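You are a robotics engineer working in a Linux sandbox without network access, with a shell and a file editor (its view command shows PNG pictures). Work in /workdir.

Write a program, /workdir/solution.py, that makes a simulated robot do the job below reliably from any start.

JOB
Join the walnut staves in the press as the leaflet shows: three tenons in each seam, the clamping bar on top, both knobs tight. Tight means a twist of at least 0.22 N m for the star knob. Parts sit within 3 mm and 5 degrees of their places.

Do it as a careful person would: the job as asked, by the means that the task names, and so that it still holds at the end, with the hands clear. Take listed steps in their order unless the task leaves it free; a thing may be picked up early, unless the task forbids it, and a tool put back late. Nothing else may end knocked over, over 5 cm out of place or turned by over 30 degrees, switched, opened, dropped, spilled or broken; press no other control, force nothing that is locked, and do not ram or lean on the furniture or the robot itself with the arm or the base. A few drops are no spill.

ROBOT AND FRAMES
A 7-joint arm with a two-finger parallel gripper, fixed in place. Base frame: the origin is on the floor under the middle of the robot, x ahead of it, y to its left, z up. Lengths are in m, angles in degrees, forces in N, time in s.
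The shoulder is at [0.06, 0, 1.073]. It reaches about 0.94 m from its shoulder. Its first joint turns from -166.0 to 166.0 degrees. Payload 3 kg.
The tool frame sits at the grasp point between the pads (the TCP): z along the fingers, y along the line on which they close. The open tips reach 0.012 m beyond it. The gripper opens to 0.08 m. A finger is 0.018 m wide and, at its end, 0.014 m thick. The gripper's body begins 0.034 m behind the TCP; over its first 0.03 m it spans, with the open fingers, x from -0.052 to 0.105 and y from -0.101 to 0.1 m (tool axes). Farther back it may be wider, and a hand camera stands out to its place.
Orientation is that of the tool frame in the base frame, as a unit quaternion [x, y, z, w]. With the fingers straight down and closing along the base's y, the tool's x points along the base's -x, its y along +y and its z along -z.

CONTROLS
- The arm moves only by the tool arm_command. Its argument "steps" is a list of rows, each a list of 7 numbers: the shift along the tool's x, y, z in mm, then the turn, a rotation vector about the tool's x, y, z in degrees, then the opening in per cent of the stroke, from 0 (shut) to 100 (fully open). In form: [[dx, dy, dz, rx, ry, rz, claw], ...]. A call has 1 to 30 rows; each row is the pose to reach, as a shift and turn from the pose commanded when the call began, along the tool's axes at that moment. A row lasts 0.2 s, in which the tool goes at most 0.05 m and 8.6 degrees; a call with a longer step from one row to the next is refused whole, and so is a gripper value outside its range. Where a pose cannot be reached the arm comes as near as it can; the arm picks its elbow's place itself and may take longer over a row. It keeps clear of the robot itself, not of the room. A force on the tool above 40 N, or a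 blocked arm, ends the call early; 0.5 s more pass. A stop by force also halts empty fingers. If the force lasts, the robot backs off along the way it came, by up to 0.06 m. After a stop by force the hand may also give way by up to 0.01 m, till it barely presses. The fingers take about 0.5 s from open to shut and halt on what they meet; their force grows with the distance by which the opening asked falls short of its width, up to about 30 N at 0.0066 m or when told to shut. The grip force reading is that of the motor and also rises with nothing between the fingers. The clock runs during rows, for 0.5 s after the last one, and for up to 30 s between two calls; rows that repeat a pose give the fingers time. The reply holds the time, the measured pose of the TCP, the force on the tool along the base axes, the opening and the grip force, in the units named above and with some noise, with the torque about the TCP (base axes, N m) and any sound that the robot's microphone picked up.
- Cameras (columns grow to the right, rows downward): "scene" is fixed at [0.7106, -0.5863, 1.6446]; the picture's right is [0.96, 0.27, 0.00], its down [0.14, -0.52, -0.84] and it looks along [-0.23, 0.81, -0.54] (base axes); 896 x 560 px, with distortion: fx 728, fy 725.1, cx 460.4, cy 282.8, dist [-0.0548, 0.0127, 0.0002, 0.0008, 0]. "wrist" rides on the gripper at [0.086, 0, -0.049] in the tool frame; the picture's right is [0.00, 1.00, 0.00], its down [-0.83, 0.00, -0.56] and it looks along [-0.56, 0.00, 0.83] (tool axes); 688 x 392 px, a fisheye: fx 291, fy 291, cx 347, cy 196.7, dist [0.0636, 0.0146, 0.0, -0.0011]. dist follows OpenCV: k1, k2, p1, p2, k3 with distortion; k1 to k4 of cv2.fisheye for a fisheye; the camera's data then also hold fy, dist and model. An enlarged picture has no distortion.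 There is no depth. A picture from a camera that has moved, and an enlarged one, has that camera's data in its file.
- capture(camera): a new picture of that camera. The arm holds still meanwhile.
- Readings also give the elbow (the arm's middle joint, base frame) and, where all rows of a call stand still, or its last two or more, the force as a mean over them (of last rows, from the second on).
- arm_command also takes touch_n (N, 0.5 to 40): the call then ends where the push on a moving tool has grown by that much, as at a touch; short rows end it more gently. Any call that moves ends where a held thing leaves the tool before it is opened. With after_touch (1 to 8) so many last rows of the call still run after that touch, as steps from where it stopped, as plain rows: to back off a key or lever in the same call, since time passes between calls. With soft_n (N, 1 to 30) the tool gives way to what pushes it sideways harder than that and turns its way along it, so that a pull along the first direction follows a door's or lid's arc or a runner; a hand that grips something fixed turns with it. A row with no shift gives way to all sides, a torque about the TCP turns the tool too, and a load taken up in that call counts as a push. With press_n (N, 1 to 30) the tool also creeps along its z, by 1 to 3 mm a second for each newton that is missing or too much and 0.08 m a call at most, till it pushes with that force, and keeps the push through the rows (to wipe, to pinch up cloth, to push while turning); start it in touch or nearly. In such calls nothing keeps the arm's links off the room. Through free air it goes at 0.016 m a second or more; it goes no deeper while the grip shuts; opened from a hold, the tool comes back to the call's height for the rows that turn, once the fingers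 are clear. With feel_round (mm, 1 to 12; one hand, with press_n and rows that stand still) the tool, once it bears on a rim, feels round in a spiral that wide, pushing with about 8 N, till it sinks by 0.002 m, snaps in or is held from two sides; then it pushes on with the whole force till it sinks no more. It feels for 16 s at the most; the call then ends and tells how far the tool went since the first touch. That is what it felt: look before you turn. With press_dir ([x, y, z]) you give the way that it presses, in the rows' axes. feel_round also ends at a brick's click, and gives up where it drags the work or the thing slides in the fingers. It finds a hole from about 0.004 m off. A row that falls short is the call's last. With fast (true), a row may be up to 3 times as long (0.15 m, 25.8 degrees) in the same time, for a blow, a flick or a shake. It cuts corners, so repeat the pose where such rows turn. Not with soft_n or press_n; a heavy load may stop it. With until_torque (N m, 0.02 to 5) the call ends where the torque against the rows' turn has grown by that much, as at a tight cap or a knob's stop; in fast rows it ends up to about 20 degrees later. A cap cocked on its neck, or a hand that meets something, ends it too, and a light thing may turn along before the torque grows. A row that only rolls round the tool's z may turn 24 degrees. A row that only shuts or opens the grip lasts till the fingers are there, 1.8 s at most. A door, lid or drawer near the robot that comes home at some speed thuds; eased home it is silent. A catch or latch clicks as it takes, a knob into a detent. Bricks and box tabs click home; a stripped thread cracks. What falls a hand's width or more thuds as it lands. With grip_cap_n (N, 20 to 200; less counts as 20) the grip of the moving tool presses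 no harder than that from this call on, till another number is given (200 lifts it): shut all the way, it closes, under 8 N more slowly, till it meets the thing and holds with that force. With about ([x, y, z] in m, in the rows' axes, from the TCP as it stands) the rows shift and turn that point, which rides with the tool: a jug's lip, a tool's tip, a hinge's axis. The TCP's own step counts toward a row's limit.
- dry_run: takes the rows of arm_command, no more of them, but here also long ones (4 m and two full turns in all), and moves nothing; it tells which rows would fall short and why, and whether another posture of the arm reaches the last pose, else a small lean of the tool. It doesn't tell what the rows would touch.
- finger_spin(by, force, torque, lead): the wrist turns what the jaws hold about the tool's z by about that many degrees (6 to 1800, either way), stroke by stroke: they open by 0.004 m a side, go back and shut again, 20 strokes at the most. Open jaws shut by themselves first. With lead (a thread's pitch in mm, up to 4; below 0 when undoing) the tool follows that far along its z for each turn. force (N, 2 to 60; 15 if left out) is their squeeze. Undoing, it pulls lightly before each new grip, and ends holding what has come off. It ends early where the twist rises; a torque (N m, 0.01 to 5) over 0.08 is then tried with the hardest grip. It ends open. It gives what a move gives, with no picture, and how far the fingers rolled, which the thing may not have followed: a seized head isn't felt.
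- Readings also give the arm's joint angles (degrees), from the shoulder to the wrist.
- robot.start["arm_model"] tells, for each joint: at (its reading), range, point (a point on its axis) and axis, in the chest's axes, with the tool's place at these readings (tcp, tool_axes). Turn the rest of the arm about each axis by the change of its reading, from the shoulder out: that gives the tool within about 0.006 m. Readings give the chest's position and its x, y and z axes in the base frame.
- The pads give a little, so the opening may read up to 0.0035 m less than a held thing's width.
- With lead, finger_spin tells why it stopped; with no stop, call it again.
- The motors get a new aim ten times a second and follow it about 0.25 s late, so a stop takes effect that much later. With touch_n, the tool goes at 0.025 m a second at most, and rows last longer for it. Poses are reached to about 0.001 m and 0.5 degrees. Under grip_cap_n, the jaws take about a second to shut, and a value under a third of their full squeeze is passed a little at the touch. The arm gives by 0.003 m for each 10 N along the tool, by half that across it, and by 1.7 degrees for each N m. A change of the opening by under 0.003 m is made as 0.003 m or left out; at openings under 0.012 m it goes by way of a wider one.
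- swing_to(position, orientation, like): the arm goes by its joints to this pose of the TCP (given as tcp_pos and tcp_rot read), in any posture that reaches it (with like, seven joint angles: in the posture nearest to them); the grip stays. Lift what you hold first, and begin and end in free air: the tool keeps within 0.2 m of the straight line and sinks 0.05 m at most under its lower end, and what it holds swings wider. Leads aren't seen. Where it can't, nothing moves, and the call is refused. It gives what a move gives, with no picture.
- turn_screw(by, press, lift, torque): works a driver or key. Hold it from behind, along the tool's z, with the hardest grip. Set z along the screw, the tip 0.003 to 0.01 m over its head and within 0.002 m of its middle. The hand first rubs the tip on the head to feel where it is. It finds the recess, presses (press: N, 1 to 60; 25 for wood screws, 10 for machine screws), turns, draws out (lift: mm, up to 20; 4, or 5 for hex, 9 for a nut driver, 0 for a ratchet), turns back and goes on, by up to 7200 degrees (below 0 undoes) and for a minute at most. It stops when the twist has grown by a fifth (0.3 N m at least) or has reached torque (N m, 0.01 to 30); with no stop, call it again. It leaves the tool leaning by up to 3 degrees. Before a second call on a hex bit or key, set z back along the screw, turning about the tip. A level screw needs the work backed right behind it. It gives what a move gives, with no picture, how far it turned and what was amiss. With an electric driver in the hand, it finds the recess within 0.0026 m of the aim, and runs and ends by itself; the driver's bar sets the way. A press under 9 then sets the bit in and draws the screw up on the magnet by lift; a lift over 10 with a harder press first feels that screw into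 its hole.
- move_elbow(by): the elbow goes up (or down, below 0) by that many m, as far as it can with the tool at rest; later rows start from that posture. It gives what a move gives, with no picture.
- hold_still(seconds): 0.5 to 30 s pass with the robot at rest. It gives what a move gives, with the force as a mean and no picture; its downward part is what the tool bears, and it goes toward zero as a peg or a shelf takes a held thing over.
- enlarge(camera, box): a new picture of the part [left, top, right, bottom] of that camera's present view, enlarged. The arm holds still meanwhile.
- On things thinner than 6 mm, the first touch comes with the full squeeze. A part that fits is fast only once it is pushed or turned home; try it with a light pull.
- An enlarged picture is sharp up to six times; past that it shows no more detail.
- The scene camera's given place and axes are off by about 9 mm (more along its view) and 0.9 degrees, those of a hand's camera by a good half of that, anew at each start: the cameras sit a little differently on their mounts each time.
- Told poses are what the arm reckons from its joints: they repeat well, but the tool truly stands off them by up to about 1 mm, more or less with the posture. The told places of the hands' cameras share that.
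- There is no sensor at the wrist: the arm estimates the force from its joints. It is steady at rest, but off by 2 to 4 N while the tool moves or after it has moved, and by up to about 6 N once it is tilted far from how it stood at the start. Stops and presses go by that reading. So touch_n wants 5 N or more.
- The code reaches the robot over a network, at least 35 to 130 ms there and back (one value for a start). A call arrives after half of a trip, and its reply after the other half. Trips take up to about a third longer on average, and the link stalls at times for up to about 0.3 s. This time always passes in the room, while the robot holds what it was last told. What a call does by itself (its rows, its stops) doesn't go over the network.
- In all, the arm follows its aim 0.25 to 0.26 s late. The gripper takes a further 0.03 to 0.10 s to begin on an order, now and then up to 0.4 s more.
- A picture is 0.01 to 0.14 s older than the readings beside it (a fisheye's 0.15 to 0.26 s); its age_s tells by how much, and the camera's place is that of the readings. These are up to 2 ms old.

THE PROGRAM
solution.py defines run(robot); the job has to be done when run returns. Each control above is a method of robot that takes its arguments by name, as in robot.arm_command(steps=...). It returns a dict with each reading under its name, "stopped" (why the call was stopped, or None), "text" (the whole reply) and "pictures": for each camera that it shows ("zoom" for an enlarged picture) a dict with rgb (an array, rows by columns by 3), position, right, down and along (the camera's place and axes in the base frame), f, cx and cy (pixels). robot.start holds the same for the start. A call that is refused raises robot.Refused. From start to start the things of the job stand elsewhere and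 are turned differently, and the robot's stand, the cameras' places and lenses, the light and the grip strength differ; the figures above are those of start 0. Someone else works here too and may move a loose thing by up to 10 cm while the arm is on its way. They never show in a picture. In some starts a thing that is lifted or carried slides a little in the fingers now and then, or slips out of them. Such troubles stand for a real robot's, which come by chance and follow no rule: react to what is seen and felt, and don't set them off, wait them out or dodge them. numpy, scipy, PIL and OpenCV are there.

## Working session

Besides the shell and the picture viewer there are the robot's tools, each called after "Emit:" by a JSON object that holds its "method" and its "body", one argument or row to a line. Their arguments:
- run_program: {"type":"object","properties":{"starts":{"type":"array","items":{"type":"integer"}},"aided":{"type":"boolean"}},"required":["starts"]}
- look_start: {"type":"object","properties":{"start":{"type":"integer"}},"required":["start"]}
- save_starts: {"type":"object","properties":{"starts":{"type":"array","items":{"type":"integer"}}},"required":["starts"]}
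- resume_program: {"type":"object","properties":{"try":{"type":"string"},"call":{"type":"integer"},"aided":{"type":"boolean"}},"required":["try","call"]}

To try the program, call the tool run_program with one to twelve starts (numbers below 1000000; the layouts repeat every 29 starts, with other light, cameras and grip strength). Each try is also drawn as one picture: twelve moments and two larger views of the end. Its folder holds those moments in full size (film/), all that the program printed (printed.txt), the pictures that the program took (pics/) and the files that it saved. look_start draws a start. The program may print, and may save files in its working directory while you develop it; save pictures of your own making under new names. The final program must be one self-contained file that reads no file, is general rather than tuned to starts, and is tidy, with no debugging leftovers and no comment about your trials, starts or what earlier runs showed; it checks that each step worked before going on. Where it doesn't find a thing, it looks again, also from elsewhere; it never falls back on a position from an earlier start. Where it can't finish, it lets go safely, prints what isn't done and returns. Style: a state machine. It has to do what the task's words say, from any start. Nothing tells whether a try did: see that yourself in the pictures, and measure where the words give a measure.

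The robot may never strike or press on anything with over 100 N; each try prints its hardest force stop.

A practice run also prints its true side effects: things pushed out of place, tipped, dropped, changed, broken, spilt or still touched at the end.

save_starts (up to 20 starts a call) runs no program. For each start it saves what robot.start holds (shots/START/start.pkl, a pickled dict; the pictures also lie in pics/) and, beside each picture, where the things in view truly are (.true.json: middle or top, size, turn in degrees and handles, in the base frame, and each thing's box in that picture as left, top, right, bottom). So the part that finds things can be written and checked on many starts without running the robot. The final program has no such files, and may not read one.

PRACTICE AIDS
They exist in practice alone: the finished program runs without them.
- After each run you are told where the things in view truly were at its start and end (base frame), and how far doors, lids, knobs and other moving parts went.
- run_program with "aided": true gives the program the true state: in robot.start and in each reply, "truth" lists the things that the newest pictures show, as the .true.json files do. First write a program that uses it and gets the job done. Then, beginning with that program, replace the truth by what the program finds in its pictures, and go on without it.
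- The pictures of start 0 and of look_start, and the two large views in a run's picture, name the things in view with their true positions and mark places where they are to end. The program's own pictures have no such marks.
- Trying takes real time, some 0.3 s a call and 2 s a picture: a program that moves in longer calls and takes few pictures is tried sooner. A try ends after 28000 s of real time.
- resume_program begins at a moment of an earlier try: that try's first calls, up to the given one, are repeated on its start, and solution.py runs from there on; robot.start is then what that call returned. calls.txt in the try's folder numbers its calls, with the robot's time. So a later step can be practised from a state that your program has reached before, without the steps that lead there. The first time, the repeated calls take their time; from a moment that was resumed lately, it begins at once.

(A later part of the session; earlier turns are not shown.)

```bash
cd /workdir; cat src/60_bench.py src/65_grips.py
```

```text
# ---------------------------------------------------------------- the bench and what is on it


class Kind:
    """A sort of part: its shape, size, colour, and the turn about its upright after which it looks the same."""

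    def __init__(self, name, shape, size, material, period=180.0):
        self.name, self.shape, self.material, self.period = name, shape, material, period
        self.length, self.width, self.height = size
        self.is_long = self.length > 4 * self.width
        self.centre = shift(z=-self.height / 2)
        self.turned_over = self.centre @ turn(y=180) @ inverse(self.centre)


STAVE_SIZE = (STAVE_LENGTH, STAVE_THICKNESS, STAVE_HEIGHT)
FIRST_STAVE = Kind("first outer stave", stave_shape(above=True, below=False), STAVE_SIZE, walnut)
INNER_STAVE = Kind("inner stave", stave_shape(above=True, below=True), STAVE_SIZE, walnut)
LAST_STAVE = Kind("last outer stave", stave_shape(above=False, below=True), STAVE_SIZE, walnut)
MORTISED_STAVE = Kind("stave with mortises", FIRST_STAVE.shape, STAVE_SIZE, walnut)
TENON = Kind("tenon", tenon_shape(), (TENON_WIDTH, TENON_THICKNESS, TENON_LENGTH), beech)
BAR = Kind("bar", bar_shape(), (BAR_LENGTH, BAR_WIDTH, BAR_HEIGHT), maple)
KNOB = Kind("knob", knob_shape(), (34 * MM, 34 * MM, KNOB_HEIGHT), orange, 60.0)
RACK = Kind("rack", rack_shape(), (RACK_LENGTH, RACK_WIDTH, RACK_HEIGHT), maple)
STAVES = (FIRST_STAVE, INNER_STAVE, LAST_STAVE, MORTISED_STAVE)
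PLAIN = (LAST_STAVE, BAR)
REVERSIBLE = (INNER_STAVE, TENON, BAR)

# The bench and its surroundings in the press's frame, whose y points away from the robot.
BENCH_LOW, BENCH_HIGH = np.array([-0.6, -0.25]), np.array([0.6, 0.385])
SURROUNDINGS = np.array([((-1.5, -0.27, -0.5), (0.62, 0.6, -PRESS_HEIGHT)),    # the top
                         ((-1.5, -0.27, -0.5), (-0.68, 0.6, 0.05)),            # things on the next bench
                         ((-1.5, 0.35, -0.5), (1.5, 0.6, 1.5)),                # the wall and the window
                         ((0.65, -0.03, -0.5), (1.2, 0.6, 1.0))])              # the extractor
LEAFLET_LINE = shift(0, 0.165, -PRESS_HEIGHT) @ turn(x=LEAFLET_RISE)


class Part(Body):
    """A part of some kind. One that has fallen may lie in any way, and keeps the views in which it was found."""

    def __init__(self, kind, pose, sightings=()):
        super().__init__(kind.shape, pose)
        self.kind, self.sightings = kind, sightings

    def become(self, kind):
        self.kind, self.shape = kind, kind.shape

    def middle(self):
        return self.pose @ self.kind.centre

    def outline(self, margin=0.0):
        return box_points(self.middle(), np.array([self.kind.length, self.kind.width, self.kind.height]) / 2 + margin)


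def resting(kind, pose):
    """A part's pose, raised or lowered till it touches the bench."""
    return raised(pose, TABLE - apply(pose, kind.shape.point)[:, 2].min())


def obstacle(pose, boxes):
    """A body that is only kept clear of."""
    shape = Shape()
    shape.bulk = np.array(boxes)
    return Body(shape, pose)


STANDING = (20 * MM, 20 * MM, 0.4 * MM, 0.08, 0.08, 10.0)
IN_HAND = (5 * MM, 0.5 * MM, 3 * MM, 1.0, 2.0, 1.0)
GOOD_FIT, SURE_FIT = 0.55, 0.68


def fit_standing(part, views, others, doubt=4 * MM, tolerance=0.6 * MM):
    """Fits a part that stands on a level surface to the views; tells how well it then agrees with them."""
    turning = min(math.degrees(doubt / part.shape.radius), part.kind.period / 4)
    search(part, views, (doubt, doubt, 0, 0, 0, turning), others)
    if part.kind.is_long:
        refine({part: (part.pose.copy(), STANDING)}, views, others, reaches=(2 * MM,))
        search(part, views, (3 * doubt, 0, 0, 0, 0, 0), others)
    refine({part: (part.pose.copy(), STANDING)}, views, others)
    return quality_of(part, views, others, tolerance)


def fit_freely(part, views, others):
    """Fits a part that may lie in any way to the views."""
    turning = math.degrees(1 * MM / part.shape.radius)
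    search(part, views, (1 * MM,) * 3 + (turning,) * 3, others)
    refine({part: (part.pose.copy(), (3 * MM,) * 3 + (5.0,) * 3)}, views, others)


def fit_in_hand(part, view):
    """Fits a held part, which may have slid between the pads, to a view; tells whether that has worked.

    Where the view shows neither an end nor a mortise of a long part, the grip is taken to be where it was along it.
    """
    before, trials = part.pose, []
    rocking = 7.0 if part.kind is KNOB else 0.3
    for slide in itertools.product((0, 6, -6, 12, -12), (0, 4, 8, -4), (0, 8, -8, 16, -16, 24, -24)):
        part.pose = shift(slide[0] * MM, 0, slide[1] * MM) @ turn(y=slide[2]) @ before
        search(part, [view], in_own_axes((2 * MM, 0.3 * MM, 1.5 * MM, rocking, 2.5, rocking), part.pose))
        refine({part: (part.pose.copy(), in_own_axes(IN_HAND, part.pose))}, [view])
        if part.kind.is_long and agreement(part, [view], tags=["end", "mortise"])[1] < 8:
            part.pose = part.pose @ shift(inverse(part.pose)[0, 3] - inverse(before)[0, 3])
        trials.append((evidence(part, view) - 0.03 * np.linalg.norm((part.pose - before)[:3, 3]) / MM, part.pose))
    part.pose = max(trials, key=lambda trial: trial[0])[1]
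    if agreement(part, [view])[0] > 0.75:
        return True
    part.pose = before
    return False


def quality_of(part, views, others, tolerance=0.6 * MM):
    """How well the views confirm a part's pose, from 0 to 1. Its ends have to be confirmed as well."""
    share, count = agreement(part, views, others, tolerance=tolerance)
    end_share, end_count = agreement(part, views, others, ["end"], 1.5 * tolerance)
    return min(share * min(1.0, count / (0.15 * len(part.shape.point))), end_share + 0.2 if end_count > 3 else 1.0)


def colour_share(part, views, others):
    """How much of what the views show at a part's place has the colour of its material."""
    size = np.array([part.kind.length, part.kind.width, part.kind.height])
    points = np.vstack([box_points(part.middle(), size * inset) for inset in (0.2, 0.35)])
    shares = np.concatenate([sample(colour_image(view, part.kind.material), view.pixels(points[None]))[0, view.sees(points, others)]
                             for view in views])
    return shares.mean() if len(shares) else 0.0


def find_parts(kind, count, views, frame, half, known):
    """Up to count parts of a kind that stand on the bench within half of the frame, the clearest first."""
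    top = TABLE + kind.height
    plan = Plan(views, kind.material, frame, half, (top - 0.5 * kind.height, top))
    for body in known:
        plan.blank(body)
    found = []
    for _ in range(count):
        trials = []
        for pose in plan.rectangles(kind.length, kind.width, 4, kind.period):
            part = Part(kind, pose)
            quality = fit_standing(part, views, [*known, *found], tolerance=1 * MM)
            trials.append((1.0 if kind is KNOB else quality, part))
            if trials[-1][0] > 0.85:
                break
        quality, part = max(trials, key=lambda trial: trial[0], default=(0, None))
        if quality < (SURE_FIT if kind.is_long else GOOD_FIT):
            break
        found.append(part)
        plan.blank(part)
    return found


def silhouette(kind, view, spot, known):
    """The outline pixels of what has a kind of part's colour near a spot."""
    reach = (kind.shape.radius + 0.015) * view.scale(spot)
    near = [outline for outline in patches(view, kind.material, known)
            if np.linalg.norm(outline.mean(axis=0) - view.pixels(spot)) < reach]
    return [pixel for outline in near if cv2.contourArea(outline) > 0.2 * cv2.contourArea(near[0]) for pixel in outline]


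def find_fallen(kind, spot, views, known, others):
    """A part of a kind that lies in any way near a spot, or None. It is fitted to its silhouettes, then to its edges."""
    ways, points = circle(1.0, 16).T, apply(inverse(kind.centre), kind.shape.point[::2])
    outlines = [silhouette(kind, view, spot, known) for view in views]
    if not all(outlines):
        return None
    extents = [(np.array(outline) @ ways).max(axis=0) for outline in outlines]
    scales = [view.scale(spot) * MM for view in views]

    def misfit(twist, start):
        placed = apply(start @ from_twist(twist), points)
        return np.concatenate([((view.pixels(placed) @ ways).max(axis=0) - extent) / scale
                               for view, extent, scale in zip(views, extents, scales)])

    parts = []
    for tilt in ((0, 0), (45, 0), (90, 0), (0, 45), (0, 90), *([(135, 0), (180, 0)] if kind is KNOB else [])):
        starts = [upright(*spot, yaw) @ turn(*tilt) for yaw in range(0, 360, 30)]
        fits = [least_squares(misfit, np.zeros(6), x_scale=[MM] * 3 + [3] * 3, loss="soft_l1", max_nfev=20, args=[start])
                for start in starts]
        start, fit = min(zip(starts, fits), key=lambda pair: pair[1].cost)
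        pose = start @ from_twist(fit.x) @ inverse(kind.centre)
        poses = sorted([pose, pose @ kind.turned_over], key=lean_of)
        parts += [Part(kind, pose, views) for pose in (poses[:1] if kind in REVERSIBLE else poses)]
    for part in parts:
        fit_freely(part, views, others)
    part = max(parts, key=lambda part: quality_of(part, views, others, 0.3 * MM))
    return part if quality_of(part, views, others) > GOOD_FIT and colour_share(part, views, others) > 0.5 else None


def brightness(view, points):
    return sample(view.contrast_image(0.7), view.pixels(points))[..., 0]


def mortise_darkness(stave, views, others):
    """How much darker than the wood a stave's top is at the places of mortises (as a logarithm)."""
    places = MORTISE_PITCH * np.arange(-1, 2)[:, None] + np.array([0, 4, -4, 25, -25]) * MM
    points = apply(stave.pose, places[..., None] * [1, 0, 0])
    steps = []
    for view in views:
        light = brightness(view, points)
        seen = view.sees(points.reshape(-1, 3) + 1 * MM * UP, others).reshape(places.shape).all(axis=1)
        steps += list((light[:, 3:].mean(axis=1) - light[:, :3].mean(axis=1))[seen])
    return float(np.median(steps)) if steps else math.nan


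def tick_points(stave, lower):
    """Sample points across the places of a stave's six upper or lower chalk ticks: tick, height, offset."""
    side, place, height, offset = np.meshgrid((1, -1), (-1, 0, 1), np.linspace(3, 10, 8), np.linspace(-4, 4, 41), indexing="ij")
    points = np.stack([place * MORTISE_PITCH + offset * MM, side * STAVE_THICKNESS / 2,
                       height * MM - STAVE_HEIGHT if lower else -height * MM], axis=-1)
    return apply(stave.pose, points.reshape(6, 8, 41, 3))


def tick_ratios(stave, view, others):
    """For each upper chalk tick that the view shows clearly, how the tick below it compares."""
    ratios = []
    for pair in zip(tick_points(stave, False), tick_points(stave, True)):
        if all(view.sees(points[::7, ::20].reshape(-1, 3), [stave, *others]).all() for points in pair):
            profiles = [brightness(view, points).mean(axis=0) for points in pair]
            upper, lower = (np.max(profile[12:29] - (profile[4:21] + profile[20:37]) / 2) for profile in profiles)
            if upper > 0.05:
                ratios.append(lower / upper)
    return ratios


def job_steps():
    """The parts in the leaflet's order, each with its place in the press's frame."""
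    steps = []
    for level, kind in enumerate((FIRST_STAVE, INNER_STAVE, INNER_STAVE, LAST_STAVE), 1):
        top = level * STAVE_HEIGHT
        steps.append((kind, shift(z=top)))
        if kind is not LAST_STAVE:
            steps += [(TENON, shift(place * MORTISE_PITCH, 0, top + TENON_OUT)) for place in (-1, 0, 1)]
    steps.append((BAR, shift(z=top + BAR_HEIGHT)))
    return steps + [(KNOB, shift(end * ROD_PLACE, 0, ROD_HEIGHT + KNOB_HEIGHT - KNOB_CATCH)) for end in (-1, 1)]


KNOB_CATCH = 7.5 * MM
STEPS = job_steps()
BAR_STEP = len(STEPS) - 3


class Bench:
    """What is known of the things on the bench: the loose parts, the built ones in their order, and what was only felt."""

    def __init__(self, press, shoulder):
        self.press = press
        self.leaflet = None
        self.back = obstacle(press.pose @ LEAFLET_LINE, [((-0.6, 0, -0.12), (0.6, LEAFLET_HEIGHT, 0.015))])
        self.surroundings = obstacle(press.pose, SURROUNDINGS)
        self.robot = obstacle(shift(*shoulder), [((-0.2, -0.13, -0.6), (0.11, 0.13, 0.12))])
        self.rack = self.held = None
        self.loose, self.built, self.felt = [], [], []

    def things(self, *without):
        things = [self.press, self.leaflet, self.rack, *self.loose, *self.built]
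        return [thing for thing in things if thing is not None and thing not in without]

    def obstacles(self, *without):
        """All that the arm has to keep clear of; while the leaflet is not found, it may be anywhere along the back."""
        fixed = [self.surroundings, self.robot, *self.felt] + ([] if self.leaflet else [self.back])
        return [thing for thing in fixed if thing not in without] + self.things(*without)

    def in_view(self, *without):
        """All that may hide something from a camera."""
        return self.things(*without) + [part for part in [self.held] if part not in (None, *without)]

    def lookalikes(self, kind):
        """The known things that have a kind of part's colour, or pictures of it."""
        alike = [thing for thing in self.things(self.press, self.leaflet) if thing.kind.material is kind.material]
        return alike + [self.leaflet or self.back] + ([self.press] if kind.material is maple else [])

    def missing(self):
        """The parts that are still needed, and neither on the bench nor in the hand."""
        needed = collections.Counter(kind for kind, _ in STEPS[len(self.built):])
        return needed - collections.Counter(part.kind for part in (*self.loose, self.held) if part)

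    def sort_outer_staves(self, views):
        """An outer stave that stands upside down has been taken for the other one."""
        for seen, kind in itertools.permutations((FIRST_STAVE, LAST_STAVE)):
            staves = [part for part in self.loose if part.kind is seen]
            if self.missing()[kind] and len(staves) > len(self.turns().get(seen, ())):
                self.forget(staves[-1])
                self.loose.append(Part(kind, staves[-1].pose @ kind.turned_over, views))

    def in_rack(self, part):
        return (part.kind is TENON and self.rack is not None and lean_of(part.pose) < 10
                and min(np.linalg.norm((self.rack.pose @ slot - part.pose)[:3, 3]) for slot in RACK_SLOTS) < 0.012)

    def forget(self, part):
        """Strikes off a thing that is not where it was; the rack goes with its tenons."""
        gone = [other for other in self.loose if other is part or part is self.rack and self.in_rack(other)]
        self.loose = [other for other in self.loose if other not in gone]
        if part is self.rack:
            self.rack = None

    def take(self, part, tool, flip):
        self.loose.remove(part)
        self.held, part.held, part.pose, part.sightings = part, True, inverse(tool) @ part.pose @ flip, ()

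    def put(self, tool, among):
        """The held part comes to stand where it is, among the loose or the built parts: upright, if it nearly is so."""
        part, pose = self.held, tool @ self.held.pose
        if lean_of(pose) < 45:
            pose = upright(*pose[:3, 3], yaw_of(pose))
        self.held, part.held, part.pose = None, False, pose if among is self.built else resting(part.kind, pose)
        among.append(part)

    def local(self, pose):
        return inverse(self.press.pose) @ pose

    def support(self):
        """The newest stave, with the place that it should have."""
        staves = [(part, place) for part, (kind, place) in zip(self.built, STEPS) if kind in STAVES]
        return staves[-1] if staves else (self.press, np.eye(4))

    def turns(self):
        """The steps that are still to do, by the kind of part that they take."""
        turns = {}
        for step in range(len(self.built), len(STEPS)):
            turns.setdefault(STEPS[step][0], []).append(step)
        return turns

    def foreseen(self, step, *without):
        """The obstacles that there will be when a step is due."""
        turns = self.turns()
        gone = [part for part in self.loose if turns.get(part.kind, [step])[-1] < step]
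        coming = [Part(kind, self.press.pose @ place) for kind, place in STEPS[len(self.built):step]]
        return self.obstacles(*gone, *without) + coming

    def on_top(self, points, margin=0.0):
        """Whether all the points lie over the bench top, that far from its edges."""
        points = apply(inverse(self.press.pose), points)[..., :2]
        return bool(np.all((points > BENCH_LOW + margin) & (points < BENCH_HIGH - margin)))
# ---------------------------------------------------------------- grips

GRIP_WIDTH = {**dict.fromkeys(STAVES, STAVE_THICKNESS), TENON: TENON_THICKNESS, BAR: BAR_WIDTH, KNOB: 37.2 * MM}
GRIP_DEPTHS = {**dict.fromkeys(STAVES, (0.016, 0.008, 0.002)), TENON: (0.004, 0.001), BAR: (0.007, 0.002, -0.004, -0.008),
               KNOB: (0.004, -0.001)}
LOOK_HEIGHT = {**dict.fromkeys(STAVES, 0.09), TENON: 0.055, BAR: 0.11, KNOB: 0.055}
PITCHES, PLAYS = (0, 12, 22, 32, -8), (0.007, 0.003)


def column_over(tool, height):
    return [raised(tool, rise) for rise in np.linspace(0, height, 4)]


def clear_height(kind, pose):
    """How far the tool rises from a part, to be clear of it and to see it."""
    return LOOK_HEIGHT[kind] + kind.length / 2 * abs(pose[2, 0])


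def slant_of(tool):
    return lean_of(tool @ FINGERS_DOWN)


def tip_at(point, yaw, pitch):
    """The tool pose whose lowest fingertip edge is at a point."""
    tool = turn(z=yaw) @ FINGERS_DOWN @ turn(y=pitch)
    return shift(*(point - apply(tool, (-9 * MM * np.sign(pitch), 0, 12 * MM)))) @ tool


class Grip:
    """A way to hold a kind of part: the tool's pose in the part's frame, and a cost that grows with the risk.

    The hand may come in leaning about the part's length; the part then rights itself between the pads.
    A grip that is not firm only serves to slide the part over the bench.
    """

    flip, lean = np.eye(4), np.eye(4)
    firm, feel, steepest = True, 0.0, 45.0

    def on(self, pose):
        return pose @ self.flip @ self.hold @ self.lean

    def suits(self, pose):
        """Whether the fingers can come down on both sides of a part at a pose."""
        tool = pose @ self.flip @ self.hold
        return abs(tool[2, 1]) < 0.72 and slant_of(tool) < self.steepest

    def way_up(self, pose):
        """Tool poses from the grip to above the part: first along the faces that it holds, then straight up."""
        across = (pose @ self.flip @ self.hold)[:3, 1]
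        way = [shift(*rise * unit(UP - across * across[2])) @ self.on(pose) for rise in (0, 0.02, 0.04)]
        return way + column_over(way[-1], clear_height(self.kind, pose) - 0.04)[1:]

    def spares_part(self):
        """Whether the hand's body keeps clear of the part."""
        hand = np.vstack([hand_blocks(0)[:1], HAND_EXTRAS])
        return Blocks([(np.eye(4), self.kind.shape.bulk)]).gaps_to_boxes(self.hold, hand).min() > 2 * HAND_MARGIN

    def holds(self, width):
        return self.widths[0] < width < self.widths[1]


class FaceGrip(Grip):
    """A grip with the pads flat on a part's faces, from its top or from that far round its length."""

    steepest = 95.0

    def __init__(self, kind, offset, depth, yaw, pitch, lean, play, face=0):
        width, height = (kind.height, kind.width) if face % 180 else (GRIP_WIDTH[kind], kind.height)
        askew = abs(wrap(yaw, kind.period))
        self.kind, self.lean = kind, turn(x=lean)
        self.hold = kind.centre @ turn(x=face) @ upright(offset, 0, height / 2 - depth, yaw) @ FINGERS_DOWN @ turn(y=pitch)
        self.width = width + 4.3 * MM * math.sin(math.radians(3 * askew))
        self.widths = width + np.array([-3.5, 6 if kind is KNOB else 2]) * MM
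        self.opening = min(self.width + 2 * play + 0.026 * math.tan(math.radians(abs(lean))), Arm.FULL_OPENING)
        self.firm = abs(offset) < 0.08 and depth > -0.005
        self.risk = (abs(offset) / 0.036 + abs(lean) / (2 if kind is TENON else 5) + 1.2 * (askew > 0)
                     + (GRIP_DEPTHS[kind][0] - depth) / 0.006 + (play < 0.005) + 3 * (not self.firm))
        self.cost = self.risk + abs(pitch) / 7


class EdgeGrip(Grip):
    """A grip with the very fingertips on the edges of a tenon that lies flat. They feel for the surface first."""

    kind, feel, width, widths = TENON, 4 * MM, TENON_WIDTH, TENON_WIDTH + np.array([-3.5, 2]) * MM

    def __init__(self, other_end, face, yaw, pitch, play):
        toward_tip = pitch * math.cos(math.radians(yaw))
        along = (3 if toward_tip > 0 else 9 if pitch else 1) * MM
        self.hold = turn(z=face) @ turn(x=-90) @ turn(z=90) @ tip_at((along, 0, -1.5 * MM), yaw, pitch)
        self.flip = TENON.turned_over if other_end else np.eye(4)
        self.opening = self.width + 2 * play
        self.cost = 3 + abs(toward_tip - 10) / 15 + yaw / 400 + (play < 0.005)


class TipGrip(Grip):
    """The shut fingertips pressed on top of a part, to drag it."""

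    firm, feel, width, opening, widths = False, 4 * MM, 0.0, 0.0, (-1.0, 3 * MM)

    def __init__(self, part, along, pitch, yaw):
        x, y, _ = apply(part.middle(), (along * part.kind.length, 0, 0))
        top = apply(part.pose, part.shape.point)[:, 2].max()
        self.kind, self.hold = part.kind, inverse(part.pose) @ tip_at((x, y, top), yaw, pitch)
        self.cost = 7 + abs(pitch) / 15 + 10 * abs(along)


def both_ways(*values):
    return [0, *(side * value for value in values for side in (1, -1))]


@functools.cache
def grips_for(kind):
    """All grips with which a kind of part can be taken to its seat or aside, the best first."""
    offsets = both_ways(0.018, 0.036, 0.054, 0.072, 0.11, kind.length / 2 - 0.009) if kind.is_long else [0]
    leans = both_ways(3, 6, 9, 12) if kind is TENON else both_ways(7, 13, 20, 27, 35)
    choices = itertools.product(offsets, GRIP_DEPTHS[kind], range(0, 360, 15 if kind is KNOB else 180), PITCHES, leans, PLAYS)
    grips = [FaceGrip(kind, *choice) for choice in choices if choice[1] > -0.005 or not choice[4]]
    if kind is TENON:
        slants = [(0, pitch) for pitch in (0, 10, 20, 32, -10)] + [(180, pitch) for pitch in (0, 10, -10, -20)]
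        grips += [EdgeGrip(end, face, *slant, play) for end, face, slant, play
                  in itertools.product((False, True), (0, 180), slants, (0.006, 0.003))]
    return sorted(filter(Grip.spares_part, grips), key=lambda grip: grip.cost)


def grips_to_right(kind, pose):
    """How many grips it takes to right a part: one from its end, or a knob's edge, and two from its side or its top."""
    if lean_of(pose) < 30 or kind in REVERSIBLE and lean_of(pose) > 150:
        return 0
    return 1 if (abs(pose[2, 0]) > 0.7 if kind.is_long else lean_of(pose) < 120) else 2


@functools.cache
def stances(kind):
    """The poses on the bench in which a part may be let go, each with a cost and the pose into which it then settles."""
    leans = (0, 12, 24, 90, 100, 108) if kind is KNOB else (0, 180) if kind in REVERSIBLE else (0,)
    leans += (90,) * kind.is_long
    return [(lean % 180 / 5, *(resting(kind, turn(y=angle) @ turn(z=spin) @ inverse(kind.centre))
                               for angle in (lean, 90 * round(lean / 90))))
            for lean in leans for spin in range(0, 360, 30 if kind is KNOB else 180) if lean % 180 or not spin]


def stances_for(kind, hold, opening):
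    """The stances in which the hand can let go of a part that it holds in some way, the best first."""
    bench = Room(None, [obstacle(shift(z=TABLE), [((-1, -1, -1), (1, 1, 0))])])
    usable = [(cost + (slant_of(tool) / 40) ** 2, stance, settled) for cost, stance, settled in stances(kind)
              if abs((tool := stance @ hold)[2, 1]) < 0.3 and slant_of(tool) < FaceGrip.steepest
              and bench.hand_gap(tool, opening) > 0]
    return sorted(usable, key=lambda entry: entry[0])


@functools.cache
def turnings(kind):
    """The grips on a fallen part, each with a cost and the number of grips that it takes after it to right the part."""
    if kind is KNOB:
        choices = itertools.product([0], [0.007], range(0, 360, 30), range(-100, 101, 10), [0], PLAYS, (0, 180))
    else:
        choices = itertools.product(both_ways(0.035, 0.07), GRIP_DEPTHS[kind][:3], (0, 180), PITCHES, both_ways(13, 27),
                                    PLAYS, range(0, 360, 90))
    grips = filter(Grip.spares_part, (FaceGrip(kind, *choice) for choice in choices))
    return [(grip, grip.risk + cost, grips_to_right(kind, settled)) for grip in grips
            for cost, _, settled in stances_for(kind, grip.hold, grip.opening)[:1]]
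```

```bash
cd /workdir; cat src/70_plan.py
```

```text
# ---------------------------------------------------------------- choosing errands, places and routes

SEAT_DEPTH = {FIRST_STAVE: CHEEK_HEIGHT, INNER_STAVE: TENON_OUT, LAST_STAVE: TENON_OUT, TENON: TENON_LENGTH - TENON_OUT,
              BAR: ROD_HEIGHT - 4 * STAVE_HEIGHT, KNOB: KNOB_CATCH}
HOVER, SLIDE_LIFT, PIVOT = 8 * MM, 2 * MM, 5 * MM
KNOB_START_ROLL = -140.0
KNOB_CLEAR = 0.052
DETOUR_COST = 2.2
LAST_RESORT = 0.3


def hang_angle(tenon):
    """By how much a tenon in the hand points from the fingers' direction toward the tool's x."""
    return math.degrees(math.atan2(-tenon.pose[0, 2], -tenon.pose[2, 2]))


class Errand:
    """A part, the grip, swivel and margins with which it is taken, and the pose that it is to have, if that is settled.

    It goes to its seat in the press, is carried, slid or dragged to a better place on the bench, or is turned upright.
    """

    def __init__(self, part, take, goal, way):
        self.part, self.goal, self.way = part, goal, way
        self.grip, self.swivel, self.margins = take


SEAT, CARRY, SLIDE, DRAG, TURN = "seat", "carry", "slide", "drag", "turn"


class Planner:
    def __init__(self, chain, bench):
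        self.chain, self.bench = chain, bench
        self.failed = []

    def has_failed(self, tool):
        """Whether two grips have already failed at about this pose of the tool."""
        return sum(np.abs(tool - other)[:3, 3].max() < 2 * MM and np.abs(tool - other).max() < 0.04 for other in self.failed) > 1

    def next_errand(self):
        """The step that is due, unless a part has fallen or should first be moved to where the hand can get at it."""
        bench, due = self.bench, len(self.bench.built)
        errand = next(filter(None, (self.salvage(part) for part in bench.loose if part.sightings)), None)
        if errand:
            return errand
        standing = [part for part in bench.loose if not part.sightings]
        for kind, steps in sorted(bench.turns().items(), key=lambda item: -item[1][0]):
            parts = [part for part in standing if part.kind is kind and kind is not TENON]
            for part, step in zip(sorted(parts, key=lambda part: -self.cost(part, steps[-1])), steps):
                budget = self.cost(part, step) - DETOUR_COST
                errand = self.shift_aside(part, step, budget, 1.0)
                if not errand and budget == math.inf:
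                    errand = self.shift_aside(part, step, budget, LAST_RESORT) or self.drag_clear(part)
                if errand:
                    return errand
        kind = STEPS[due][0]
        last = bench.turns()[kind][-1]
        for margins in (1.0, LAST_RESORT):
            errands = list(filter(None, (self.fetch(part, due, margins=margins) for part in standing if part.kind is kind)))
            if errands:
                return min(errands, key=lambda errand: errand.grip.cost - 0.9 * min(self.cost(errand.part, last), 30))
        return None

    def salvage(self, part):
        """The next errand for a fallen part. A stave is first stood on the bench, where its edges can be told apart."""
        due = len(self.bench.built)
        is_due = part.kind is STEPS[due][0]
        if part.kind is TENON:
            return is_due and (self.fetch(part, due) or self.drag_clear(part) or self.fetch(part, due, margins=LAST_RESORT))
        return (is_due and part.kind not in STAVES and self.fetch(part, due, limit=5)
                or self.righting(part) or self.drag_clear(part) or self.righting(part, margins=LAST_RESORT))

    def righting(self, part, pose=None, margins=1.0, limit=math.inf):
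        """The best way to take a fallen part so that it can be turned upright or toward that, or None."""
        pose = part.pose if pose is None else pose
        needed = grips_to_right(part.kind, pose)
        costs = {grip: cost + (slant_of(grip.on(pose)) / 40) ** 2 for grip, cost, left in turnings(part.kind)
                 if grip.risk < limit and left < max(needed, 1) and grip.suits(pose)}
        for take in self.takes(self.bench.obstacles(part), pose, sorted(costs, key=costs.get), margins=margins):
            return Errand(part, take, None, TURN)
        return None

    def is_handy(self, part, pose, limit):
        """Whether a grip that costs less than the limit will get a part on from a pose."""
        if part.kind is not TENON and grips_to_right(part.kind, pose):
            return self.righting(part, pose, limit=limit)
        pose = pose @ part.kind.turned_over if lean_of(pose) > 150 else pose
        return self.fetch(part, self.bench.turns()[part.kind][0], raised(pose, 2.5 * MM * (part.kind is TENON)), limit)

    def cost(self, part, step, pose=None, limit=math.inf):
        errand = self.fetch(part, step, pose, limit)
        return errand.grip.cost if errand else math.inf

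    def takes(self, obstacles, pose, grips, gap=0.5 * MM, margins=1.0):
        """Those of the grips with which a part at a pose can be reached and lifted, each with a swivel and the margins."""
        room = Room(self.chain, obstacles, margins)
        beside = Room(self.chain, [body for body in obstacles if body not in (self.bench.surroundings, self.bench.rack)])
        for grip in grips:
            tool, shape = grip.on(pose), grip.kind.shape
            if (self.chain.may_reach(tool) and grip.suits(pose) and room.hand_gap(tool, grip.opening) >= gap
                    and not self.has_failed(tool)):
                swivel = room.swivel_for(grip.way_up(pose), grip.opening, gap=gap)
                least = min(beside.body_gap(pose, shape), 0.0) - 2 * MM
                if swivel is not None and beside.body_gap(tool @ inverse(grip.hold), shape) > least:
                    yield grip, swivel, margins

    def still_takes(self, errand):
        """Whether an errand's grip still has room, now that its part has been measured from close by."""
        part, grip = errand.part, errand.grip
        room = Room(self.chain, self.bench.obstacles(part), errand.margins)
        return room.admits(grip.way_up(part.pose)[:3], grip.opening, gap=-1 * MM, swivel=errand.swivel)

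    def spin_grip(self, knob):
        """The tool pose and the swivel for a grip across the lobes of a knob on its rod, with room to roll both ways."""
        room = Room(self.chain, self.bench.obstacles(knob))
        tools = [upright(*knob.pose[:3, 3], yaw_of(knob.pose) + yaw) @ grips_for(KNOB)[0].hold for yaw in range(0, 360, 60)]
        tool = min(tools, key=lambda tool: abs(self.chain.roll(tool) + 75))
        return tool, room.swivel_for([tool], KNOB_CLEAR) or 0.0

    def seat_for(self, room, step, hold, width, near, gap=2 * MM):
        """A seat and a swivel for a part that is held in the given way; of several, the one with the least turning."""
        kind, place = STEPS[step]
        if kind is KNOB and slant_of(hold) > 4:
            return None
        wanted = KNOB_START_ROLL if kind is KNOB else self.chain.roll(near)
        seats = [self.bench.press.pose @ place @ turn(z=yaw) for yaw in range(0, 360, 30 if kind is KNOB else 180)]
        for seat in sorted(seats, key=lambda seat: abs(self.chain.roll(seat @ hold) - wanted)):
            swivel = room.swivel_for(column_over(seat @ hold, SEAT_DEPTH[kind] + HOVER), width + 0.014, gap=gap)
            if swivel is not None:
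                return seat, swivel
        return None

    def fetch(self, part, step, pose=None, limit=math.inf, margins=1.0):
        """The best way to bring a part to its seat when a step is due, or None.

        A later step and a new pose have to leave more room.
        """
        gap = 0.5 * MM + 2 * MM * (step > len(self.bench.built)) + 2.5 * MM * (pose is not None)
        pose = part.pose if pose is None else pose
        obstacles = self.bench.foreseen(step, part)
        room, seats = Room(self.chain, obstacles), {}
        grips = (grip for grip in grips_for(part.kind) if grip.firm and grip.cost < limit)
        for take in self.takes(obstacles, pose, grips, gap, margins):
            grip = take[0]
            if isinstance(grip, EdgeGrip):
                return Errand(part, take, None, CARRY)
            key = grip.hold.tobytes()
            if key not in seats:
                seats[key] = self.seat_for(room, step, grip.hold, grip.width, grip.on(pose))
            if seats[key]:
                return Errand(part, take, seats[key][0], SEAT)
        return None

    def free_places(self, part, stance):
        """Places on the bench with room for a part in a stance, the nearest first, each with whether it is a mere shift."""
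        bench, here = self.bench, upright(*part.middle()[:2, 3], 0, yaw_of(part.pose))
        places = [(far, bench.press.pose @ turn(z=way) @ shift(far) @ turn(z=-way) @ bench.local(here), True)
                  for far in np.arange(0.02, 0.15, 0.02) for way in range(0, 360, 30)]
        for x, y, yaw in itertools.product(np.arange(-0.52, 0.53, 0.04), np.arange(-0.2, 0.2, 0.03), (0, 90)):
            place = at_height(bench.press.pose @ upright(x, y, 0, yaw), 0)
            places.append((0.15 + np.linalg.norm(place[:3, 3] - here[:3, 3]), place, False))
        room = Room(self.chain, bench.obstacles(part, bench.surroundings))
        spare = 0.01 if abs(stance[2, 2]) > 0.99 else 0.05
        return [(place, shifted) for _, place, shifted in sorted(places, key=lambda place: place[0])
                if bench.on_top(Part(part.kind, place @ stance).outline(), 1.5 * spare)
                and room.body_gap(place @ stance, part.shape) > spare]

    def shift_aside(self, part, step, budget, margins):
        """A way to move a part to where it can be fetched when its step is due, or at least gripped firmly.

        Both grips together have to cost less than the budget.
        """
        obstacles = self.bench.obstacles(part)
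        grips = (grip for grip in grips_for(part.kind) if grip.cost < budget)
        takes = list(itertools.islice(self.takes(obstacles, part.pose, grips, margins=margins), 30))
        if not takes:
            return None
        takes = [take for take in takes if take[0].cost < takes[0][0].cost + 3]
        budget -= takes[0][0].cost
        room, can_carry = Room(self.chain, obstacles), any(take[0].firm for take in takes)
        stance = shift(z=TABLE + part.kind.height)
        places = [(place @ stance, shifted) for place, shifted in self.free_places(part, stance) if shifted or can_carry]
        tests = [lambda pose, limit=limit: self.fetch(part, step, pose, min(limit, budget)) for limit in (1.1, 2.6, 5)]
        if not can_carry and budget == math.inf:
            firm = [grip for grip in grips_for(part.kind) if grip.firm and grip.cost < 8]
            tests.append(lambda pose: next(self.takes(obstacles, pose, firm), None))
        for test, (pose, shifted) in itertools.product(tests, places):
            errands = (self.move_to(room, part, take, pose @ turn(z=yaw), shifted and not yaw)
                       for take in takes for yaw in np.arange(0, 360, part.kind.period))
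            errand = test(pose) and next(filter(None, errands), None)
            if errand:
                return errand
        return None

    def drag_clear(self, part):
        """The errand that drags a part to the nearest place on the bench where it can be gripped."""
        bench, kind = self.bench, part.kind
        obstacles = bench.obstacles(part)
        room, beside = Room(self.chain, obstacles), Room(self.chain, bench.obstacles(part, bench.surroundings))
        choices = itertools.product(both_ways(0.2, 0.4) if kind.is_long else [0], (0, 15, 30, -12), range(0, 360, 15))
        grips = sorted((TipGrip(part, *choice) for choice in choices), key=lambda grip: grip.cost)
        takes = list(itertools.islice(self.takes(obstacles, part.pose, grips, margins=LAST_RESORT), 24))
        least = min(beside.body_gap(raised(part.pose, 2 * MM), kind.shape), 2 * MM) - 1.5 * MM
        for far, way in itertools.product(np.arange(0.02, 0.45, 0.02) if takes else (), range(0, 360, 15)):
            way = bench.press.pose[:3, :3] @ turn(z=way)[:3, 0]
            moves = [shift(*share * far * way) for share in np.linspace(0, 1, 2 + int(far / 0.01))]
            landed = resting(kind, moves[-1] @ part.pose)
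            if (bench.on_top(Part(kind, landed).outline(), 0.03) and beside.body_gap(landed, kind.shape) > 0.01
                    and all(beside.body_gap(raised(move @ part.pose, 2 * MM), kind.shape) > least for move in moves)
                    and self.is_handy(part, landed, 4)):
                for take in takes:
                    if room.admits([move @ take[0].on(part.pose) for move in moves], 0.0, gap=-2 * MM, swivel=take[1]):
                        return Errand(part, take, moves[-1] @ part.pose, DRAG)
        return None

    def move_to(self, room, part, take, pose, shifted):
        """The errand that slides or carries a part to a pose, if there is room for it."""
        grip, swivel, _ = take
        column = column_over(pose @ grip.hold, LOOK_HEIGHT[part.kind])
        if shifted and not grip.firm and room.admits(column, grip.opening, swivel=swivel):
            way = straight(raised(grip.on(part.pose), SLIDE_LIFT), raised(column[0], SLIDE_LIFT), 0.015)
            beside = Room(self.chain, self.bench.obstacles(part, self.bench.surroundings))
            least = min(beside.body_gap(part.pose, part.shape), 3 * MM) - 1 * MM
            if (room.admits(way, grip.width, swivel=swivel)
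                    and all(beside.body_gap(tool @ inverse(grip.hold), part.shape) > least for tool in way)):
                return Errand(part, take, pose, SLIDE)
        return Errand(part, take, pose, CARRY) if grip.firm and room.swivel_for(column, grip.opening) is not None else None

    def delivery(self, errand, arm):
        """Brings an errand's goal into line with how its part truly lies in the hand, and gives the route to above it.

        A part that cannot be seated so goes to a free place, if possible to one from which it is easily taken.
        """
        part, width = errand.part, errand.grip.width
        room, hold = Room(self.chain, self.bench.obstacles()), inverse(part.pose)
        if errand.way == SEAT:
            errand.goal, swivel = self.seat_for(room, len(self.bench.built), hold, width, arm.pose, gap=0.0) or (None, None)
            route = swivel is not None and self.route(arm, raised(errand.goal @ hold, SEAT_DEPTH[part.kind] + 2 * HOVER), swivel)
            if route:
                return route
            errand.way, errand.goal = CARRY, None
        planned, others = [errand.goal] * (errand.goal is not None), self.resting_places(errand, arm.pose, room)
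        for pose in itertools.islice(itertools.chain(planned, others), 100):
            swivel = room.swivel_for(column_over(pose @ hold, clear_height(part.kind, pose)), width + 0.014, gap=-0.5 * MM)
            route = swivel is not None and self.route(arm, raised(pose @ hold, 0.04), swivel)
            if route:
                errand.goal = pose
                return route
        raise Trouble(f"there is no place for the {part.kind.name}")

    def resting_places(self, errand, near, room):
        """Poses on the bench in which the held part can be let go: by the best stance, the handiest and the nearest."""
        part, opening, hold = errand.part, errand.grip.width + 0.014, inverse(errand.part.pose)
        for _, stance, settled in stances_for(part.kind, hold, opening):
            places = self.free_places(Part(part.kind, near @ part.pose), stance)
            for limit, (place, _) in itertools.product((1.3, 6, None), places):
                turned = [place @ turn(z=yaw) for yaw in range(0, 360, 60 if part.kind is KNOB else 180)]
                for place in sorted(turned, key=lambda place: abs(self.chain.roll(place @ stance @ hold) + 45)):
                    if (room.admits([place @ stance @ hold], opening, gap=-0.5 * MM)
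                            and (limit is None or self.is_handy(part, place @ settled, limit))):
                        yield place @ stance

    def upending(self, tenon, near):
        """Tool poses that press the tip of a tenon against the top of a rod, till it hangs straight from the fingers."""
        pivot, angle = apply(tenon.pose, (0, 0, -PIVOT)), hang_angle(tenon)
        side, room, ways = np.sign(angle), Room(self.chain, self.bench.obstacles()), []
        for end, yaw in itertools.product((1, -1), range(0, 360, 30)):
            frame, tools = self.bench.press.pose @ upright(end * ROD_PLACE, 0, ROD_HEIGHT + 18 * MM, yaw), []
            for left in np.linspace(1, 0, 25):
                slope = math.radians(min(abs(angle), 40) * left)
                apart = ROD_RADIUS + TENON_THICKNESS / 2 * math.cos(slope) + (TENON_LENGTH - PIVOT - 1 * MM) * math.sin(slope)
                pitch = side * math.degrees(slope) - angle * left
                tools.append(frame @ shift(-side * apart) @ FINGERS_DOWN @ turn(y=pitch) @ shift(*-pivot))
            back = shift(*-side * 8 * MM * frame[:3, 0])
            tools = [back @ tools[0], *tools, back @ tools[-1]]
            checked = [*tools[::4], tools[-1]]
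            if room.admits(checked, TENON_WIDTH, gap=3 * MM):
                ways.append((max(map(self.chain.strain, checked)) + abs(self.chain.roll(tools[0]) - self.chain.roll(near)) / 360, tools))
        if not ways:
            raise Trouble("there is no room to turn the tenon upright")
        return min(ways, key=lambda way: way[0])[1]

    def route(self, arm, goal, swivel=0.0):
        """The lowest route to a goal in free air, or None. A hand that is nearer level than upright goes by the joints."""
        room, load = Room(self.chain, self.bench.obstacles()), self.bench.held
        ends, swivels, opening = (arm.pose, goal), (arm.swivel, swivel), max(arm.opening, arm.width)
        hang = 0.03 if load is None else max(tool[2, 3] - apply(tool, load.outline())[:, 2].min() for tool in ends)
        rod_top, heights = self.bench.press.pose[2, 3] + ROD_HEIGHT, [tool[2, 3] for tool in ends]
        lowest, over_all = max(min(heights), rod_top - 0.125), max(*heights, rod_top + KNOB_HEIGHT + 0.015 + hang)
        levels = np.linspace(lowest, over_all, 1 + math.ceil((over_all - lowest) / 0.06))
        for gap, level in itertools.product((0.012, 0.004) if max(map(slant_of, ends)) < 50 else (), levels):
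            hubs = [self.hub(room, tool, level, (aside, 0.0), opening) for tool, aside in zip(ends, swivels)]
            poses = all(hub is not None for hub in hubs) and self.across(room, hubs, opening, gap)
            if poses:
                return Route(hubs[0], poses, [], goal, swivel)
        for level in np.arange(lowest, over_all + 0.2, 0.05):
            hubs = [self.hub(room, tool, level, (aside, aside), opening) for tool, aside in zip(ends, swivels)]
            postures = all(hub is not None for hub in hubs) and self.by_joints(room, *map(self.chain.solve, hubs, swivels), opening)
            if postures:
                return Route(hubs[0], [], postures, goal, swivel)
        return None

    def hub(self, room, pose, level, swivels, opening):
        """The place at a level or higher, above a pose or near that, which can be reached from it in a straight line.

        The first swivel is kept on the way, the second one is taken there.
        """
        (bearing, distance, height), load = self.chain.polar(pose[:3, 3]), self.bench.held
        least = min(0.0, room.hand_gap(pose, opening), room.limb_gap(self.chain.solve(pose, swivels[0])),
                    0.0 if load is None else room.body_gap(pose @ load.pose, load.shape)) - 1 * MM
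        hub = pose.copy()
        for nearer in sorted(np.arange(-0.1, 0.25, 0.02), key=abs):
            hub[:3, 3] = self.chain.from_polar(bearing, distance - nearer, max(level, height))
            if (room.admits([hub], opening, load, max(least, -0.01), swivels[1])
                    and room.admits(straight(pose, hub), opening, load, least, swivels[0])):
                return hub
        return None

    def across(self, room, hubs, opening, gap):
        """The poses of a free way between two hubs, straight or through a lane in front of the press."""
        away = self.bench.press.pose[:3, 1]
        for lane in (math.inf, -0.135, -0.17, -0.21):
            turns = [shift(*away * min(lane - self.bench.local(hub)[1, 3], 0)) @ hub for hub in hubs if lane < 0]
            poses = [pose for leg in itertools.pairwise([hubs[0], *turns, hubs[1]]) for pose in self.chain.sweep(*leg)]
            spare = [min(np.linalg.norm(pose[:2, 3] - hub[:2, 3]) for hub in hubs) for pose in poses]
            if room.admits(poses, opening, self.bench.held, np.minimum(0.15 * np.array(spare), gap) - 1 * MM):
                return poses
        return None

    def by_joints(self, room, first, last, opening):
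        """The postures of a free way from one to another, on which the shoulder raises the arm as far as need be."""
        shares = np.linspace(0, 1, 1 + 5 * max(3, math.ceil(np.abs(last - first).max() / 25)))[:, None]
        for rise in (0, 12, 24, 36, 48):
            postures = first + (last - first) * shares - rise * np.sin(np.pi * shares) * np.eye(7)[1]
            if all(room.fits_posture(joints, opening, self.bench.held, 0.012) for joints in postures):
                return list(postures[::5])
        return None
```

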